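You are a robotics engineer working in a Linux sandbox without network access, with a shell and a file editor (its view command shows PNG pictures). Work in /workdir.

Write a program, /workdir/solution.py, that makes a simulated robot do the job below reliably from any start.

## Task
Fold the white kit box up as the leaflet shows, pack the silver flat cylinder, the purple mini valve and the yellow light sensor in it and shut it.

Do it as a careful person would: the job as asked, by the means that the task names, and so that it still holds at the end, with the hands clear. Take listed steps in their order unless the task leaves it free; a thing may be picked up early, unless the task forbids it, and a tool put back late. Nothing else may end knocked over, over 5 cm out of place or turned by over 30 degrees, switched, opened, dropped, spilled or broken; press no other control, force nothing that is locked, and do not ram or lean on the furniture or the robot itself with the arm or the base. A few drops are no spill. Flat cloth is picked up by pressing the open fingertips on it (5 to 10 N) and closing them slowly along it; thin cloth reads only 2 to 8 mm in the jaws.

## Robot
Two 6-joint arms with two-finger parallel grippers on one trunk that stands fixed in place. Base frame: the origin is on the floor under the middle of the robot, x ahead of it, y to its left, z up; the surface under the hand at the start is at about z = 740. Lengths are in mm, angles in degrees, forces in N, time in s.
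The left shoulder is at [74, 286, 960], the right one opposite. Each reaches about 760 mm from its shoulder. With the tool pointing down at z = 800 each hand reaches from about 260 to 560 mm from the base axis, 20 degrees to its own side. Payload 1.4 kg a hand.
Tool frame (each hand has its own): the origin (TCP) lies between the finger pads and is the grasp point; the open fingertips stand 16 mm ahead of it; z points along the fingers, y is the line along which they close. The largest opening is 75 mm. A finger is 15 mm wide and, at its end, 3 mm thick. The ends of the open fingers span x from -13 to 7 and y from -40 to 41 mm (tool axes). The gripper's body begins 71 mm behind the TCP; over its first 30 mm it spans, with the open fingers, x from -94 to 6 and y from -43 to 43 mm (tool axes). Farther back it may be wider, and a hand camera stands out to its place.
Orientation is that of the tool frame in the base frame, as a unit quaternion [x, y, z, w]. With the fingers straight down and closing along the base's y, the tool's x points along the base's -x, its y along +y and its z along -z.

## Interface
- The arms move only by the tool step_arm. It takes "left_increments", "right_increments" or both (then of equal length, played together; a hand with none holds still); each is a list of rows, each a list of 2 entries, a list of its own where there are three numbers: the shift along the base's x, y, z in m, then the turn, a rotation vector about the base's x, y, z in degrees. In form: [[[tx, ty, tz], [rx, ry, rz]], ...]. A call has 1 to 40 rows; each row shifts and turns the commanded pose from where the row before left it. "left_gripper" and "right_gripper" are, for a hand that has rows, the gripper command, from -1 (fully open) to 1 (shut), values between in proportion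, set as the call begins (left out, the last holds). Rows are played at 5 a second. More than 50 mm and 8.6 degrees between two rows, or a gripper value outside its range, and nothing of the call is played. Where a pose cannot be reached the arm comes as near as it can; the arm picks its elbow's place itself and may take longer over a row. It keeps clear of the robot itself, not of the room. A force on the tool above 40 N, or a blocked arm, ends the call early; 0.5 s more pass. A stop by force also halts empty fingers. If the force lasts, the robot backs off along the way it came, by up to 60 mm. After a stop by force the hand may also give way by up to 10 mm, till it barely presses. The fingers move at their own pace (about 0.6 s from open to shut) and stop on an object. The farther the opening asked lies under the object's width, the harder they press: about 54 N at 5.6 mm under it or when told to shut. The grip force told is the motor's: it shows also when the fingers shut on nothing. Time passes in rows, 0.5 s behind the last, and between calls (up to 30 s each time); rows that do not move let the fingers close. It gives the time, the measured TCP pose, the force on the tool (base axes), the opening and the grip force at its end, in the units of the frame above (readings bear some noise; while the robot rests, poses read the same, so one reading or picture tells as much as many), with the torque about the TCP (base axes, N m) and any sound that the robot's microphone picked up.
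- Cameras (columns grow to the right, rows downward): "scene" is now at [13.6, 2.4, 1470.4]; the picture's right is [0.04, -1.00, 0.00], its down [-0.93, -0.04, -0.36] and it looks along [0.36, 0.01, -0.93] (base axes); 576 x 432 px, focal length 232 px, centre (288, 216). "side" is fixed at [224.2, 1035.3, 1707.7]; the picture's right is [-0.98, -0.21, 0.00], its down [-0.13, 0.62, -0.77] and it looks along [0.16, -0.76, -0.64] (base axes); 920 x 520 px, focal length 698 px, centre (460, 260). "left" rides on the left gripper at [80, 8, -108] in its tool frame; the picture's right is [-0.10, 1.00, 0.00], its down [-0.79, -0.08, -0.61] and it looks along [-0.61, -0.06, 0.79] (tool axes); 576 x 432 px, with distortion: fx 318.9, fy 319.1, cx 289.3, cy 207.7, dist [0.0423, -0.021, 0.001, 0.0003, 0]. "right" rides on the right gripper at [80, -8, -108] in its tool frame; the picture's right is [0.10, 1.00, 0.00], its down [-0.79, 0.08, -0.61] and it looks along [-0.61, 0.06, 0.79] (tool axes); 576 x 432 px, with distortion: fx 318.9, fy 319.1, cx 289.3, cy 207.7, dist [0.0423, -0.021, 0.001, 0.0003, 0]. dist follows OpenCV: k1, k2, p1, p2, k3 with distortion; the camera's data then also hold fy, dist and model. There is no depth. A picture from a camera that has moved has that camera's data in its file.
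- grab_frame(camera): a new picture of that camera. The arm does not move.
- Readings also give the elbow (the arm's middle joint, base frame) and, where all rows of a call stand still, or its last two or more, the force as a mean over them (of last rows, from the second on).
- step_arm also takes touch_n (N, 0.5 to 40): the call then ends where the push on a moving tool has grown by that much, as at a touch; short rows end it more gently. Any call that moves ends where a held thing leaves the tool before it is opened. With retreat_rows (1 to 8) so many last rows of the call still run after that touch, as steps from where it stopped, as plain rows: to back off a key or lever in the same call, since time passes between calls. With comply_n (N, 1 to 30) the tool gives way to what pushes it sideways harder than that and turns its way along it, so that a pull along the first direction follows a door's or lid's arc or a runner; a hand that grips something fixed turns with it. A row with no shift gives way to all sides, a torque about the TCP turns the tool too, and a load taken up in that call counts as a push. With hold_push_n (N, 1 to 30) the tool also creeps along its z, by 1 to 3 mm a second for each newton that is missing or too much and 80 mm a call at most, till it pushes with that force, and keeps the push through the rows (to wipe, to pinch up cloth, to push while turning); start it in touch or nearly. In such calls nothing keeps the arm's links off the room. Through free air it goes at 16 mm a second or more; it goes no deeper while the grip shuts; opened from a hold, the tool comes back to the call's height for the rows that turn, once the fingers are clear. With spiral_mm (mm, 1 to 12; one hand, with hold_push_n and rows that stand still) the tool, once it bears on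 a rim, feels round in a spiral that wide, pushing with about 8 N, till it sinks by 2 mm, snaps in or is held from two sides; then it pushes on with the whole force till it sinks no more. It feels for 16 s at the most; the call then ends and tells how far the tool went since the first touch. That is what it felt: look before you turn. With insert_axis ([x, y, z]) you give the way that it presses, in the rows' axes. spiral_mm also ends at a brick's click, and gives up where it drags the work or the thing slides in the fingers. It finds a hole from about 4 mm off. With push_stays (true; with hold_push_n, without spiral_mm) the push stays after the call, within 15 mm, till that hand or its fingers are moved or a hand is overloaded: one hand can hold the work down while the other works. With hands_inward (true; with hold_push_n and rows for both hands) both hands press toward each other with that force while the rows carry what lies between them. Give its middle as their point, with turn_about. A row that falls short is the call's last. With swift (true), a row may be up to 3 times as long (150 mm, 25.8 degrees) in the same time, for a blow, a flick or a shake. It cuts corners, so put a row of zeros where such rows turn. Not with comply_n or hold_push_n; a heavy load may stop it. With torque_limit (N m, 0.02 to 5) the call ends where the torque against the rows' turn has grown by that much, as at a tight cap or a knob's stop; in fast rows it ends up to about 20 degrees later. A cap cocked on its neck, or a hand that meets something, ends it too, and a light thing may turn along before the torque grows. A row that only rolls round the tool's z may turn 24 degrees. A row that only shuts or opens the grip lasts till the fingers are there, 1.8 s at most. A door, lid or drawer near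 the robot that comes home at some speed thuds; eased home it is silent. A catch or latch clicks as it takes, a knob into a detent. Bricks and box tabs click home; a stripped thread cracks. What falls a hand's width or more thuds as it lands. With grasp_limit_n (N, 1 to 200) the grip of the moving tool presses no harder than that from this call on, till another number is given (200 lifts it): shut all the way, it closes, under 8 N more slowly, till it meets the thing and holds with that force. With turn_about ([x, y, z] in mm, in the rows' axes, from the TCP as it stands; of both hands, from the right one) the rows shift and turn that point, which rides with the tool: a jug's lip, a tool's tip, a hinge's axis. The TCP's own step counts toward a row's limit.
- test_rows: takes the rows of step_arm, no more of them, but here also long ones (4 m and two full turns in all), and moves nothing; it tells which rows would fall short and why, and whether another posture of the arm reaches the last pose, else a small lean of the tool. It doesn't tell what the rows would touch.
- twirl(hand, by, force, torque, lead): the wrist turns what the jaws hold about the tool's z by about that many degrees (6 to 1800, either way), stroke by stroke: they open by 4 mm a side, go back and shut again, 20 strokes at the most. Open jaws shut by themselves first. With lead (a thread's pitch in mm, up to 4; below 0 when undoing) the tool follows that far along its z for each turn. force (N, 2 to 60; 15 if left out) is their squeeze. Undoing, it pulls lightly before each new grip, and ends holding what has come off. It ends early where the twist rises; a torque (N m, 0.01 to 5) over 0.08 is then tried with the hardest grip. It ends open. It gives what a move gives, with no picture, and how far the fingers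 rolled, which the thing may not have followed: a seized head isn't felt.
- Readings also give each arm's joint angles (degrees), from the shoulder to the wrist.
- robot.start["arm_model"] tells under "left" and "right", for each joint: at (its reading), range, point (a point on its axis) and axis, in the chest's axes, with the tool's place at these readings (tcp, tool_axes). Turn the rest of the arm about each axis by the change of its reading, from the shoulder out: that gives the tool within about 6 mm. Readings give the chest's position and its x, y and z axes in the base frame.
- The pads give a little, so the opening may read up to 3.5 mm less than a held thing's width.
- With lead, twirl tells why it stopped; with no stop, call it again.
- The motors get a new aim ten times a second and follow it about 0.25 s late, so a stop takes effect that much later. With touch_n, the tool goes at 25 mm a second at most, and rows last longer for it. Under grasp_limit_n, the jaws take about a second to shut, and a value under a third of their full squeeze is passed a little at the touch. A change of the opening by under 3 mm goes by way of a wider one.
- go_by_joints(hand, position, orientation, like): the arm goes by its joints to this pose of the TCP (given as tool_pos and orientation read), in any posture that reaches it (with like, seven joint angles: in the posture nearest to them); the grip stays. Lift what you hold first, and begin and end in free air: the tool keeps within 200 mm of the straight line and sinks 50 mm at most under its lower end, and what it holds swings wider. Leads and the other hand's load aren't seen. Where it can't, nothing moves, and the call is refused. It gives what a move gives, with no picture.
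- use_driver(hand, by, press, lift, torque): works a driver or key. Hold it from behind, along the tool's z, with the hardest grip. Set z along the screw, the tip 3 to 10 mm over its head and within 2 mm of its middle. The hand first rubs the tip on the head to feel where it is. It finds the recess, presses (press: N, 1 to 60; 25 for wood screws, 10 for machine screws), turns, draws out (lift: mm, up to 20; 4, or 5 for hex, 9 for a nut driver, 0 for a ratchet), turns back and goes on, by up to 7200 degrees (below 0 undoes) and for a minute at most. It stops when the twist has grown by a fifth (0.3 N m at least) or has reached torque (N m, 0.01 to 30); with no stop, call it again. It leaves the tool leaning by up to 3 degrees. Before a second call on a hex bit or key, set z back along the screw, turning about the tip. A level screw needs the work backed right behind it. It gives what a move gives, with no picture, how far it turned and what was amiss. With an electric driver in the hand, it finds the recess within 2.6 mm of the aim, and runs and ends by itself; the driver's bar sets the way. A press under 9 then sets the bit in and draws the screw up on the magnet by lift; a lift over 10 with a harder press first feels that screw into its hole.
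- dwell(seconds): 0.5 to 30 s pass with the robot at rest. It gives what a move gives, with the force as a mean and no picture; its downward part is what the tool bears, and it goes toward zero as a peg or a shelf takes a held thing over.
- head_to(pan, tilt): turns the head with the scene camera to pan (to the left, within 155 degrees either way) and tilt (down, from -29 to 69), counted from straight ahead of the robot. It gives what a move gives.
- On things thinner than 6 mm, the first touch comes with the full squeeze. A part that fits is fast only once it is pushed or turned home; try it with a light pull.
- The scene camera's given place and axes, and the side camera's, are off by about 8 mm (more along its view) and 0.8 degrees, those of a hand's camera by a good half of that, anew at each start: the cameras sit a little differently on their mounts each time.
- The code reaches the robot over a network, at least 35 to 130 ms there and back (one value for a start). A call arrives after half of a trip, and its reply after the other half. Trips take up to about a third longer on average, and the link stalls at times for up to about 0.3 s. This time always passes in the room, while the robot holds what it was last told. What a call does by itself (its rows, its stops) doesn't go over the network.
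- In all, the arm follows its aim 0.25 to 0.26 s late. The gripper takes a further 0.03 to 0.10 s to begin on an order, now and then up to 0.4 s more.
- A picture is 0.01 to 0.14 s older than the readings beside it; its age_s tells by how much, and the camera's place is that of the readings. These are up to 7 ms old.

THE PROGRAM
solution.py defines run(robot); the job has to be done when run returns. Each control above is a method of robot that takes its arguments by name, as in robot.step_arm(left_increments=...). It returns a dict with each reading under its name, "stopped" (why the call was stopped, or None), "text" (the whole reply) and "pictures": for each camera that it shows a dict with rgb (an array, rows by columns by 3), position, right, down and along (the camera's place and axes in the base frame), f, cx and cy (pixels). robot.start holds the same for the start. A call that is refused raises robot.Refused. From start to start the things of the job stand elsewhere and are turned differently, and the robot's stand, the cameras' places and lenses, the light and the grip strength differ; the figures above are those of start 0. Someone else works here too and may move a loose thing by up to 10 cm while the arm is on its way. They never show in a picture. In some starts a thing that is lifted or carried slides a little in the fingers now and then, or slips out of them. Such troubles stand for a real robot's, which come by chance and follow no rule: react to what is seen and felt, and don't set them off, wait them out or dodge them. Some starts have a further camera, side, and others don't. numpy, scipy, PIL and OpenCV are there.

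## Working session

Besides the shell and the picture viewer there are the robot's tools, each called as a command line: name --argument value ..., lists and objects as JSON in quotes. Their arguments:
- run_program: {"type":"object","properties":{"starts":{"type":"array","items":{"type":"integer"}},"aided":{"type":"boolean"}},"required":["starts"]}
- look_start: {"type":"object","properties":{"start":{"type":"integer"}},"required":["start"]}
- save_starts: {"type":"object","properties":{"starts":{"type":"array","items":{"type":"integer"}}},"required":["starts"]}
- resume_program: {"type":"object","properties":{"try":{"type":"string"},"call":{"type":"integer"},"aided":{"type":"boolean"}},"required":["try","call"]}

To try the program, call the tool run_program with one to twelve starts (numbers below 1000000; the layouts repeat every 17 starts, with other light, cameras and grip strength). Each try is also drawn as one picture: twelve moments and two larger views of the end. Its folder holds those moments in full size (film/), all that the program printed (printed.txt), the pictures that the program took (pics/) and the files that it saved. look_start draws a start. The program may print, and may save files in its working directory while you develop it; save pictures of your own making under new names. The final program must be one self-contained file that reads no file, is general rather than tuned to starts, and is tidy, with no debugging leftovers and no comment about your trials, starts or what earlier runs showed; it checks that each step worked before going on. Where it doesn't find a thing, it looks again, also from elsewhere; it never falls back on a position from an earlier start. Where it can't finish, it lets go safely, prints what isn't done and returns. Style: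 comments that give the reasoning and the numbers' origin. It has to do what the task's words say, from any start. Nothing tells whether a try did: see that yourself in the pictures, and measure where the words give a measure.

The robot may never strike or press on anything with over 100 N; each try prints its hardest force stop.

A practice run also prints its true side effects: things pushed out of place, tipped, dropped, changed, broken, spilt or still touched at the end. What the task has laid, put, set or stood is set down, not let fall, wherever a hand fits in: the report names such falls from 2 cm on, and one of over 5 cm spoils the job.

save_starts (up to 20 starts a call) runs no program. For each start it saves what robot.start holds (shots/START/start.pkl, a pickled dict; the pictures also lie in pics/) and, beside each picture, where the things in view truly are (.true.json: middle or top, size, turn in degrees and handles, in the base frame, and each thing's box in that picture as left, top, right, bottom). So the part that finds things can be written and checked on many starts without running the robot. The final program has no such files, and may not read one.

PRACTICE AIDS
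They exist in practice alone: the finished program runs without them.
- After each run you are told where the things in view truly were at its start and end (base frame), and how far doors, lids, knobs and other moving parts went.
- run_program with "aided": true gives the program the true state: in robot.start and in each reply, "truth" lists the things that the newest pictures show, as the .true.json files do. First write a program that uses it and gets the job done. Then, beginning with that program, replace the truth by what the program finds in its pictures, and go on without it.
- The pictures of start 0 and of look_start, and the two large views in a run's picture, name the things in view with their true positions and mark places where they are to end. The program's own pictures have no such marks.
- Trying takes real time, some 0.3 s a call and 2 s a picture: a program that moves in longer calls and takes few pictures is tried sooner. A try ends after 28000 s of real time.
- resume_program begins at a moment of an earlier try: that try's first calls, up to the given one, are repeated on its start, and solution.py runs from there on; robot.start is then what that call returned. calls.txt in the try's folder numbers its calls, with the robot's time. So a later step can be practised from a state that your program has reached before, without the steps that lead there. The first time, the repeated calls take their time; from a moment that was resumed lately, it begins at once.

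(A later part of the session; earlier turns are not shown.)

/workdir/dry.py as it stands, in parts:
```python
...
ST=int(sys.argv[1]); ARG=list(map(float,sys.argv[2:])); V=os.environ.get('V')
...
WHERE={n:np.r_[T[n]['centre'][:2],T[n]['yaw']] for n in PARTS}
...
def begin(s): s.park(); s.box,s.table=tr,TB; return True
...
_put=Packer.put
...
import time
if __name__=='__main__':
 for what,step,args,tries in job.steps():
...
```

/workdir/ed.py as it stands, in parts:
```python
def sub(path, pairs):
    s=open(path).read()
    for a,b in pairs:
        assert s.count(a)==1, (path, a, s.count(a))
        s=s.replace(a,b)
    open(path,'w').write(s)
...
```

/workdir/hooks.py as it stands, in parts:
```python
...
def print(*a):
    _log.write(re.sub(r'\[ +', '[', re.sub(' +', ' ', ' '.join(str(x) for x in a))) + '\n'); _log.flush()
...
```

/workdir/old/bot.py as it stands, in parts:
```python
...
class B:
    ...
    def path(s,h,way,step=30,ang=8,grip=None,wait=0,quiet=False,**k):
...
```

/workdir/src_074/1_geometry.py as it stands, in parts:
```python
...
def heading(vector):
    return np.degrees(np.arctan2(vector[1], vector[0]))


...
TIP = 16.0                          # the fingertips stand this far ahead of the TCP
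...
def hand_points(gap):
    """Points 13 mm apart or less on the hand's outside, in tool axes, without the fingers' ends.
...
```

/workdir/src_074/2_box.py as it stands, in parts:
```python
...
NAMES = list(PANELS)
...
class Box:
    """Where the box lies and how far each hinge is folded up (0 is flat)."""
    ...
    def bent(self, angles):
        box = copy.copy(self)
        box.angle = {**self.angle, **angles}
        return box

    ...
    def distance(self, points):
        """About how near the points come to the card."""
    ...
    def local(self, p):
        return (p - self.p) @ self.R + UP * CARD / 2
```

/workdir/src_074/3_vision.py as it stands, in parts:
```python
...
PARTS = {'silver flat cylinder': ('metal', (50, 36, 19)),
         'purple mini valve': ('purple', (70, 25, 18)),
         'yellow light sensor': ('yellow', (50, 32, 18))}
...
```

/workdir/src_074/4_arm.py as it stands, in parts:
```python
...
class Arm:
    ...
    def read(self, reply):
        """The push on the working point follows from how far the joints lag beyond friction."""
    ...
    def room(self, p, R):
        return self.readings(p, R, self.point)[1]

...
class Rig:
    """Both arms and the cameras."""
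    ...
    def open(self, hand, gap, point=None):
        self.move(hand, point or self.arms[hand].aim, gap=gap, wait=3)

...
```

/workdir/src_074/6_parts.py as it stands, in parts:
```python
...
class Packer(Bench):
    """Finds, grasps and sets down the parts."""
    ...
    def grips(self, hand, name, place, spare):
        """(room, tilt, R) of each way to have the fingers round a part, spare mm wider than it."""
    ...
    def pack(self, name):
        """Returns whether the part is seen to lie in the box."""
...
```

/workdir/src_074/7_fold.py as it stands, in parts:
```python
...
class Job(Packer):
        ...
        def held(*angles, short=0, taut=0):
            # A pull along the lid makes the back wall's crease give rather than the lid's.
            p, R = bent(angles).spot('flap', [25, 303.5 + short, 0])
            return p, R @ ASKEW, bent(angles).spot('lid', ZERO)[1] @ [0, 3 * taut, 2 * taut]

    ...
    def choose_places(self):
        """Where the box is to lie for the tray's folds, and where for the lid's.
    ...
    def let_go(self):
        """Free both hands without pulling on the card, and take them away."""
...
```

```bash
cd /workdir && cat -n src/6_parts.py; sed -n 1,30p solution.py; grep -n -i -E 'trial|earlier run|start [0-9]|debug|todo|truth|open\(.*[\x27"]\w+\.\w+|pickle|imwrite|imread' solution.py; awk 'length>100' solution.py | wc -l
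```

```text
     1	# ---------------------------------------------------------------------------------------------
     2	# The three parts
     3	# ---------------------------------------------------------------------------------------------
     4	
     5	GRIP_HEIGHT = 4.5               # fingertips over the table in a grasp: just clear of any card
     6	TILTS = (0, 10, -10, 20, -20, 30, -30, 38)  # leans about the closing axis, which keep the pads flat
     7	SLOTS = (44, -44, 0)            # u of the parts in the box: each leaves a finger's room beside it
     8	
     9	
    10	def hover(p, R):
    11	    """The fingertips' place from which the hand's camera has a part at p well in view."""
    12	    return p + 55 * (UP - R[:, 2] * [1, 1, 0])
    13	
    14	
    15	class Packer(Bench):
    16	    """Finds, grasps and sets down the parts."""
    17	
    18	    def __init__(self, robot):
    19	        super().__init__(robot)
    20	        self.work_place = self.lid_place = None
    21	        self.slots = {}         # part: its slot in the box
    22	        self.held = None        # hand, part, tilt, the place it came from and the opening
    23	        self.fallen = set()     # parts that have slipped out of the jaws
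    24	
    25	    def in_tray(self, place, margin=0):
    26	        u, v, _ = self.box.local(np.r_[place[:2], TABLE])
    27	        return abs(u) < 90 - margin and abs(v + 0.5) < 77 - margin
    28	
    29	    def on_table(self, x, y):
    30	        return self.table.inside(x, y) > 5
    31	
    32	    def off_box(self, x, y):
    33	        u, v, _ = np.moveaxis(self.box.local(np.dstack([x, y, 0 * x])), 2, 0)
    34	        return self.on_table(x, y) & ((abs(u) > 125) | (v < -115) | (v > 300))
    35	
    36	    def seek(self, name, allowed, view=None):
    37	        """A part's (x, y, yaw) from the first head pose that shows it; None if none does."""
    38	        if view is None:
    39	            self.park()
    40	        for head in HEAD_POSES:
    41	            if view is None or head != HEAD_POSES[0]:
    42	                view = self.scene(head)
    43	            place = view.find_part(name, TABLE_MIDDLE, 750, allowed, fallen=name in self.fallen)
    44	            if place is not None:
    45	                return place
    46	        return None
    47	
    48	    def locate(self, name, view=None):
    49	        """The box's edges can pass for the cylinder's stripes, so the bare table comes first."""
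    50	        for allowed in (self.off_box, self.on_table):
    51	            place = self.seek(name, allowed, view)
    52	            if place is not None:
    53	                return place
    54	        raise Setback(f'the {name} is not in sight')
    55	
    56	    def spy(self, hand, name, near, reach):
    57	        """The part's place as the hand's camera sees it."""
    58	        place = self.rig.picture(hand).find_part(
    59	            name, near[:2], reach, None, self.rig.arms[hand].finger_mask(), name in self.fallen)
    60	        if place is None:
    61	            raise Setback(f'the {name} is not where it was')
    62	        return place
    63	
    64	    def grips(self, hand, name, place, spare):
    65	        """(room, tilt, R) of each way to have the fingers round a part, spare mm wider than it."""
    66	        p = np.r_[place[:2], TABLE + GRIP_HEIGHT + CARD * self.in_tray(place)]
    67	        gap, options = PARTS[name][1][1] + spare, []
    68	        for tilt, turn in product(TILTS, (0, 180)):
    69	            R = tool(place[2] + turn, tilt)
    70	            room = min(self.room(hand, at, R, gap) for at in (p, p + 25 * UP, hover(p, R)))
    71	            if room > 3:
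    72	                options.append((min(room, 10), tilt, R))
    73	        return options
    74	
    75	    def drops(self, hand, name):
    76	        """(room, tilt, R, place) of each way to set a part into a free slot of the box."""
    77	        taken = [u for part, u in self.slots.items() if part != name]
    78	        places = [np.r_[self.at([u, v, 0])[0][:2], self.box.place[2] + 90]
    79	                  for u in SLOTS if u not in taken for v in (0, 15 * SIDE[hand])]
    80	        return [(*grip, place) for place in places for grip in self.grips(hand, name, place, 8)]
    81	
    82	    def drag(self, hand, name, place):
    83	        """Where no grasp fits, draw the part toward the middle of the arm's reach under the shut
    84	        fingers, which grip it better than the table does."""
    85	        top = np.r_[place[:2], TABLE + PARTS[name][1][2]]
    86	        way = rot_z(heading([400, 400 * SIDE[hand]] - place[:2]))[:, 0]
    87	        toward = heading(top - shoulder(hand))
    88	        R = max((tool(toward + turn, tilt) for tilt in (20, 30, 38, 0, -20, -35)
    89	                 for turn in (0, 45, -45, 90, -90)),
    90	                key=lambda R: min(self.room(hand, top, R, 0), self.room(hand, top + 70 * way, R, 0),
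    91	                                  self.room(hand, hover(top, R), R), 10))
    92	        self.travel(hand, (hover(top, R), R), 75, self.safe_height())
    93	        top[:2] = self.spy(hand, name, place, 110)[:2]
    94	        if length(top[:2] - place[:2]) > 25:
    95	            return
    96	        self.rig.move(hand, (top + 15 * UP, R), gap=0, wait=3)
    97	        self.rig.settle(hand)
    98	        self.rig.move(hand, (top, R), (top, R, -5 * UP), step=4)
    99	        self.rig.move(hand, (top + 70 * way, R, 2 * way - 5 * UP), step=10)
   100	        self.rig.move(hand, (self.rig.arms[hand].tip()[0], R))
   101	        self.rise(hand)
   102	
   103	    def pick(self, hand, name, place, merit):
   104	        """Grasp the part, in the way that merit(room, tilt) likes best. It is looked at again from
   105	        each new pose over it, since someone may have moved it."""
   106	        arm, width = self.rig.arms[hand], PARTS[name][1][1]
   107	        arm.use([0, 0, TIP])
   108	        steady = False
   109	        for looks in range(5):
   110	            spare = 12 if self.in_tray(place) else 24
   111	            options = self.grips(hand, name, place, spare)
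   112	            if not options:
   113	                self.drag(hand, name, place)
   114	                return False
   115	            _, tilt, R = max(options, key=lambda option: merit(*option[:2])
   116	                             + np.trace(option[2].T @ arm.aim[1]) * (looks > 0))
   117	            p = np.r_[place[:2], TABLE + CARD * self.in_tray(place)]
   118	            turn = length(rotation_vector(R.T @ arm.aim[1]))
   119	            if steady and turn < 22:
   120	                break
   121	            height = 55 if looks and turn < 45 and not self.in_tray(place) else self.safe_height()
   122	            self.travel(hand, (hover(p, R), R), 75, height)
   123	            seen = self.spy(hand, name, place, 110)
   124	            steady = length(seen[:2] - place[:2]) < 15 and abs(wrap(seen[2] - place[2], 180)) < 12
   125	            place = seen
   126	        else:
   127	            raise Setback(f'the {name} does not show a steady place')
   128	        self.rig.move(hand, (p + 32 * UP, R), gap=width + spare)
   129	        self.rig.settle(hand)
   130	        self.rig.move(hand, (p, R), (p, R, -3 * UP), step=6)
   131	        floor = arm.tip()[0][2]
   132	        if floor > p[2] + 10:
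   133	            raise Setback(f'a finger has landed on the {name}')
   134	        grip = np.r_[p[:2], floor + GRIP_HEIGHT]
   135	        self.rig.move(hand, (grip, R))
   136	        gap = self.rig.pinch(hand, (grip, R), 45)
   137	        if gap < 12:
   138	            raise Setback(f'the jaws missed the {name}')
   139	        self.held = (hand, name, tilt, (grip, R), gap)
   140	        self.rig.move(hand, (grip + 20 * UP, R), step=8)
   141	        return True
   142	
   143	    def put(self, p, R, height):
   144	        """Carry the held part at that height and set it down, the fingertips ending at p."""
   145	        hand, name, _, _, gap = self.held
   146	        arm = self.rig.arms[hand]
   147	        self.travel(hand, (p + 50 * UP, R), height=height)
   148	        self.rig.move(hand, (p + 28 * UP, R))
   149	        self.rig.settle(hand)
   150	        if arm.gap < 12:
   151	            raise Setback(f'the {name} has slipped out')
   152	        # The push brings it flat on the floor even if it has slid or swung in the fingers.
   153	        self.rig.move(hand, (p, R), (p, R, -3 * UP), step=6)
   154	        self.held = None
   155	        self.rig.open(hand, gap + 10, (np.r_[p[:2], max(p[2], arm.tip()[0][2])], R))
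   156	        self.rig.move(hand, self.overhead(hand, p, R, 30), self.overhead(hand, p, R, 60), step=15)
   157	
   158	    def in_the_way(self, place, margin=0):
   159	        """Whether a part there would be met by the blank as it slides, or by the low hands."""
   160	        p = np.r_[place[:2], TABLE]
   161	        for where, (wide, front, back) in ((self.work_place, (175, -235, 345)),
   162	                                           (self.lid_place, (125, -130, 430))):
   163	            u, v, _ = Box(*where).local(p)
   164	            if np.hypot(max(abs(u) - wide, 0), max(front - v, v - back, 0)) < 40 + margin:
   165	                return True
   166	        start, way = self.box.place, self.work_place - self.box.place
   167	        return not self.tray_done() and any(
   168	            Box(*(start + t * way), self.box.angle).distance(p[None]) < 38 + 25 * t + margin
   169	            for t in np.linspace(0.1, 1, 10))
   170	
   171	    def tray_done(self):
   172	        return self.box.angle['inner'] > 80
   173	
   174	    def set_aside(self, name, place, others):
   175	        """Move a part to the nearest bare place that is out of the way and easy to reach."""
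   176	        hand = self.nearer_hand(place)
   177	        if not self.pick(hand, name, place, lambda room, tilt: room - abs(tilt) / 5):
   178	            return
   179	        tilt, origin = self.held[2], self.held[3][0]
   180	        spots = np.array(list(product(range(200, 540, 20), range(260, 640, 20)))) * [1, SIDE[hand]]
   181	        spots = [spot for spot in spots if 250 < length(spot - shoulder(hand)[:2]) < 420
   182	                 and self.table.inside(*spot)[0] > 45 and not self.in_the_way(spot, 15)
   183	                 and all(length(spot - other[:2]) > 90 for other in others)
   184	                 and length(spot - origin[:2]) > 30]
   185	        spots.sort(key=lambda spot: length(spot - origin[:2]))
   186	        # It is laid along the arm's reach, if possible where it can be grasped at the box's leans.
   187	        for leans, spot in product(({10, 20}, set()), spots):
   188	            toward = heading(spot - shoulder(hand)[:2])
   189	            p, R = np.r_[spot, TABLE + GRIP_HEIGHT], tool(toward, tilt)
   190	            if min(self.room(hand, p + z * UP, R) for z in (0, 55)) <= 6:
   191	                continue
   192	            if leans <= {grip[1] for grip in self.grips(hand, name, np.r_[spot, toward], 24)}:
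   193	                way = np.linspace(origin, p, 8) + 70 * UP
   194	                by_lid = self.tray_done() and self.box.distance(way) < 130
   195	                return self.put(p, R, self.safe_height() if by_lid else 50)
   196	        raise Setback(f'there is no free place for the {name}')
   197	
   198	    @staticmethod
   199	    def nearer_hand(place):
   200	        return 'left' if place[1] > 0 else 'right'
   201	
   202	    def clear_the_way(self):
   203	        """Set one part aside that lies in the way. Returns whether there was none."""
   204	        self.park()
   205	        view = self.scene()
   206	        places = {name: self.locate(name, view) for name in PARTS}
   207	        for name, place in places.items():
   208	            if self.in_the_way(place):
   209	                self.set_aside(name, place, [p for other, p in places.items() if other != name])
   210	                return False
   211	        return True
   212	
   213	    def pack(self, name):
   214	        """Returns whether the part is seen to lie in the box."""
   215	        if name in self.slots:
   216	            # The jaws held it until it stood on the floor, but the walls or the shade hide it.
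   217	            if self.seek(name, self.off_box) is None:
   218	                return True
   219	            del self.slots[name]
   220	        place = self.locate(name)
   221	        if self.in_tray(place, 18):
   222	            return self.note_slot(name, place)
   223	        hand = self.nearer_hand(place)
   224	        drops = self.drops(hand, name)
   225	
   226	        def suits(drop, tilt):
   227	            # The left hand reaches the far slot worst, so the right hand fills that one first.
   228	            far = self.box.local(np.r_[drop[3][:2], TABLE])[0] * (hand == 'right')
   229	            return drop[0] - abs(drop[1] - tilt) / 3 + far / 20
   230	
   231	        def best(tilt):
   232	            # Set down within 12 degrees of its lean in the grasp, a part lies flat to 7 mm.
   233	            near = [drop for drop in drops if abs(drop[1] - tilt) <= 12]
   234	            return max(near, key=lambda drop: suits(drop, tilt), default=None)
   235	
   236	        def merit(room, tilt):
   237	            return -99 if best(tilt) is None else room + suits(best(tilt), tilt) - abs(tilt) / 10
   238	
   239	        if max((merit(*grip[:2]) for grip in self.grips(hand, name, place, 24)), default=0) < -90:
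   240	            self.set_aside(name, place, [self.locate(other) for other in PARTS
   241	                                         if other != name and other not in self.slots])
   242	            return False
   243	        if not self.pick(hand, name, place, merit):
   244	            return False
   245	        if best(self.held[2]) is None:
   246	            raise Setback(f'the {name} is held at a lean that does not suit the box')
   247	        _, _, R, slot = best(self.held[2])
   248	        # The right hand comes in over the front wall, the left one over the raised lid.
   249	        self.put(np.r_[slot[:2], TABLE + CARD + GRIP_HEIGHT], R,
   250	                 90 if hand == 'right' else self.safe_height())
   251	        self.note_slot(name, slot)
   252	        self.rig.move(hand, self.overhead(hand, *self.rig.arms[hand].aim, 85))
   253	        self.rig.open(hand, 75)
   254	        return self.in_tray(self.spy(hand, name, slot, 24), 18)
   255	
   256	    def note_slot(self, name, place):
   257	        across = self.box.local(np.r_[place[:2], TABLE])[0]
   258	        self.slots[name] = min(SLOTS, key=lambda u: abs(u - across))
   259	        return True
   260	
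   261	
"""Fold the white kit box from its flat blank, pack three parts in it and shut it.

The arms are soft and read their pose some degrees wrong, so the program first calibrates them on
the blank, whose outline is known. It slides the blank to where both hands reach it well and
follows the leaflet: sides, ears, front wall, inner wall, back wall and lid, wings and flap; then
it packs and shuts. One hand pins the card while the other folds. Card springs back by about half,
so a crease that has to stay is folded well past its place and held there. Each step is checked
with a camera, the jaws or the microphone, and is begun anew if it has not worked.

Units are mm, degrees and N. A pose is a place p and a matrix R whose columns are the axes.
"""
import copy
from contextlib import contextmanager, suppress
from functools import lru_cache
from itertools import product

import cv2
import numpy as np
from scipy.ndimage import label, map_coordinates, median_filter, minimum_filter1d
from scipy.optimize import least_squares
from scipy.spatial.transform import Rotation

TABLE = 740.0                       # height of the table top
SIDE = {'left': 1, 'right': -1}     # sign of y on each hand's side
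OTHER = {'left': 'right', 'right': 'left'}
UP = np.array([0.0, 0.0, 1.0])
ZERO = np.zeros(3)


class Setback(Exception):
542:            def misses(trial):
543:                shown = self.project(box.moved(trial, pivot, hinges).rim(numbers))
0
```

```bash
cd /workdir && export OMP_NUM_THREADS=1 && nproc && cat > t_drop.py <<'EOF'
import sys
src=open('/workdir/dry.py').read().split("if __name__=='__main__':")[0]
exec(src)
Rig.play=_play
job.begin(); job.choose_places()
job.box=Box(*job.lid_place,job.box.bent({**{n:90 for n in NAMES if n not in('base','back','lid','flap')},'top':82,'inner':98,'back':25,'lid':15,'flap':52}).angle)
def put(s,p,R,h):
    hand,n=s.held[:2]; pts=hand_points(round(PARTS[n][1][1]+8))@R.T+p-TIP*R[:,2]
    print(f'{ST} {n[:6]} {hand} tilt {s.held[2]} lean {np.degrees(np.arcsin(-R[2,0])):.0f} at {s.box.local(p).round()} room {s.room(hand,p,R,PARTS[n][1][1]+8):.1f} boxdist {s.box.distance(pts):.1f}')
    WHERE[n]=np.r_[p[:2],heading(R[:,0])]; _put(s,p,R,h)
Packer.put=put
for n in PARTS:
    for _ in range(8):
        try:
            if job.pack(n): break
        except Setback as e: print(ST,'SETBACK',e); job.let_go()
    else: print(ST,'never',n)
EOF
time (for s in $(seq 0 16); do echo $s; done | xargs -P 8 -I{} sh -c 'timeout 60 python3 t_drop.py {} > /tmp/dr_{}.txt 2>&1'); for s in $(seq 0 16); do grep -v '^places' /tmp/dr_$s.txt | tail -6; done; grep -n -A14 'def distance' src/2_box.py
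```

```text
1
0 silver left tilt 10 lean 10 at [ 0. 15.  8.] room 14.8 boxdist 27.0
0 purple right tilt 10 lean 10 at [ 44. -15.   8.] room 9.2 boxdist 10.4
0 yellow right tilt 20 lean 20 at [-44.   0.   8.] room 7.2 boxdist 6.3
1 silver left tilt 10 lean 10 at [ 0. 15.  8.] room 14.8 boxdist 27.0
1 purple right tilt -30 lean -30 at [ 44. -15.   8.] room 3.7 boxdist -0.5
1 yellow right tilt 0 lean -0 at [-44.   0.   8.] room 8.0 boxdist 8.1
2 silver left tilt 10 lean 10 at [ 0. 15.  8.] room 14.8 boxdist 27.0
2 purple right tilt 10 lean 10 at [ 44. -15.   8.] room 9.2 boxdist 10.4
2 yellow right tilt 20 lean 20 at [-44.   0.   8.] room 7.2 boxdist 6.3
3 silver left tilt 30 lean 30 at [0. 0. 8.] room 9.6 boxdist 11.1
3 purple right tilt 10 lean 10 at [ 44. -15.   8.] room 9.2 boxdist 10.4
3 yellow right tilt 0 lean -0 at [-44.   0.   8.] room 8.0 boxdist 8.1
4 silver right tilt -10 lean -10 at [ -0. -15.   8.] room 11.3 boxdist 14.7
4 purple left tilt 10 lean 10 at [-44.  15.   8.] room 9.2 boxdist 10.4
4 yellow left tilt 20 lean 20 at [44. -0.  8.] room 7.2 boxdist 6.3
5 silver left tilt 10 lean 10 at [ 0. 15.  8.] room 14.8 boxdist 27.0
5 purple right tilt 20 lean 20 at [ 44. -15.   8.] room 8.9 boxdist 9.8
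5 yellow right tilt 0 lean -0 at [-44.   0.   8.] room 8.0 boxdist 8.1
6 silver left tilt -30 lean -30 at [ 77. 501.   4.] room 10.0 boxdist 136.0
6 silver left tilt 10 lean 10 at [ 0. 15.  8.] room 14.8 boxdist 27.0
6 purple right tilt 10 lean 10 at [ 44. -15.   8.] room 9.2 boxdist 10.4
6 yellow right tilt 0 lean -0 at [-44.   0.   8.] room 8.0 boxdist 8.1
7 silver left tilt 10 lean 10 at [ 0. 15.  8.] room 17.5 boxdist 27.0
7 purple right tilt 0 lean -0 at [ 44. -15.   8.] room 9.5 boxdist 11.1
7 yellow right tilt 0 lean -0 at [-44.   0.   8.] room 8.0 boxdist 8.1
8 silver left tilt 10 lean 10 at [ 0. 15.  8.] room 14.8 boxdist 27.0
8 purple right tilt 20 lean 20 at [ 44. -15.   8.] room 8.9 boxdist 9.8
8 yellow right tilt 0 lean -0 at [-44.   0.   8.] room 8.0 boxdist 8.1
9 silver left tilt 10 lean 10 at [ 0. 15.  8.] room 14.8 boxdist 27.0
9 purple right tilt 10 lean 10 at [ 44. -15.   8.] room 9.2 boxdist 10.4
9 yellow right tilt 20 lean 20 at [-44.   0.   8.] room 7.2 boxdist 6.3
10 silver left tilt 10 lean 10 at [ 0. 15.  8.] room 14.8 boxdist 27.0
10 purple right tilt 10 lean 10 at [ 44. -15.   8.] room 9.2 boxdist 10.4
10 yellow right tilt 20 lean 20 at [-44.   0.   8.] room 7.2 boxdist 6.3
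11 silver right tilt 0 lean -0 at [0. 0. 8.] room 14.7 boxdist 21.5
11 purple left tilt 10 lean 10 at [-44.  15.   8.] room 9.2 boxdist 10.4
11 yellow left tilt 20 lean 20 at [44. -0.  8.] room 7.2 boxdist 6.3
12 silver left tilt 10 lean 10 at [ 0. 15.  8.] room 14.8 boxdist 27.0
12 purple right tilt 0 lean -0 at [ 44. -15.   8.] room 9.5 boxdist 11.1
12 yellow right tilt 0 lean -0 at [-44.   0.   8.] room 8.0 boxdist 8.1
13 silver left tilt 10 lean 10 at [ 0. 15.  8.] room 14.8 boxdist 27.0
13 purple right tilt 10 lean 10 at [ 44. -15.   8.] room 9.2 boxdist 10.4
13 yellow right tilt 20 lean 20 at [-44.   0.   8.] room 7.2 boxdist 6.3
14 silver right tilt 10 lean 10 at [0. 0. 8.] room 17.5 boxdist 27.0
14 purple left tilt 10 lean 10 at [-44.  15.   8.] room 9.2 boxdist 10.4
14 yellow left tilt 20 lean 20 at [44. -0.  8.] room 7.2 boxdist 6.3
15 silver right tilt -10 lean -10 at [ -0. -15.   8.] room 11.3 boxdist 14.7
15 purple left tilt 10 lean 10 at [-44.  15.   8.] room 9.2 boxdist 10.4
15 yellow left tilt 20 lean 20 at [44. -0.  8.] room 7.2 boxdist 6.3
16 silver left tilt 10 lean 10 at [ 0. 15.  8.] room 14.8 boxdist 27.0
16 purple right tilt 10 lean 10 at [ 44. -15.   8.] room 9.2 boxdist 10.4
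16 yellow right tilt 20 lean 20 at [-44.   0.   8.] room 7.2 boxdist 6.3
134:    def distance(self, points):
135-        """About how near the points come to the card."""
136-        nearest = np.inf
137-        for R, p, (normals, offsets) in zip(*self.frames(), HULLS):
138-            local = (points - p) @ R
139-            beside = np.maximum((local[:, :2] @ normals.T - offsets).max(1), 0)
140-            nearest = min(nearest, np.hypot(beside, local[:, 2]).min())
141-        return nearest - CARD / 2
142-
143-    def at(self, point, R=DOWN, force=ZERO):
144-        """A way point given in the box's axes, with its height counted from the table."""
145-        return self.p + self.R @ (point - UP * CARD / 2), self.R @ R, self.R @ force
146-
147-    def local(self, p):
148-        return (p - self.p) @ self.R + UP * CARD / 2
real	0m17.331s
user	0m32.779s
sys	0m1.252s
```

```bash
cd /workdir && export OMP_NUM_THREADS=1 && cat > /tmp/e75.py <<'EOF'
import sys; sys.path.insert(0,'/workdir')
from ed import *
sub('src/6_parts.py', [
('''        return [(*grip, place) for place in places for grip in self.grips(hand, name, place, 8)]
''','''        # A hand that came down on a wall would let the part fall; this room keeps it 3 mm off.
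        return [(*grip, place) for place in places for grip in self.grips(hand, name, place, 8)
                if grip[0] > 5.5]
''')])
EOF
python3 /tmp/e75.py && awk 'length>100' src/*.py; ./build; diff solution.py /tmp/solution_074.py; for s in $(seq 0 16); do echo $s; done | xargs -P 8 -I{} sh -c 'timeout 60 python3 t_drop.py {} > /tmp/dn_{}.txt 2>&1'; for s in $(seq 0 16); do diff <(grep -v ^places /tmp/dr_$s.txt) <(grep -v ^places /tmp/dn_$s.txt); done; for e in "4 3 -3" "-4 -3 3" "-4 3 0" "4 -3 0"; do for s in 1 6 9 14; do echo "$e;$s"; done; done | xargs -P 8 -I{} bash -c 'a="{}"; E="${a%;*}" timeout 60 python3 t_drop.py ${a#*;} 2>&1 | grep -v ^places | awk -v a="$a" "/SETBACK|never|Error/{bad=bad \$0} {n++} END{print a, n, bad}"'; md5sum solution.py
```

```text
1370,1372c1370
<         # A hand that came down on a wall would let the part fall; this room keeps it 3 mm off.
<         return [(*grip, place) for place in places for grip in self.grips(hand, name, place, 8)
<                 if grip[0] > 5.5]
---
>         return [(*grip, place) for place in places for grip in self.grips(hand, name, place, 8)]
2c2,3
< 1 purple right tilt -30 lean -30 at [ 44. -15.   8.] room 3.7 boxdist -0.5
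---
> 1 purple right tilt -30 lean -30 at [-149. -287.    4.] room 10.0 boxdist 181.5
> 1 purple right tilt 0 lean -0 at [ 44. -15.   8.] room 9.5 boxdist 11.1
4 3 -3;9 3 
-4 -3 3;9 3 
-4 -3 3;14 3 
4 3 -3;14 3 
4 3 -3;6 4 
-4 -3 3;1 4 
-4 -3 3;6 5 
4 3 -3;1 4 
-4 3 0;9 3 
-4 3 0;14 3 
-4 3 0;1 4 
4 -3 0;9 3 
-4 3 0;6 5 
4 -3 0;14 3 
4 -3 0;6 4 
4 -3 0;1 4 
ad86b0e3adc4c8f1a6d3bec543742990  solution.py
```

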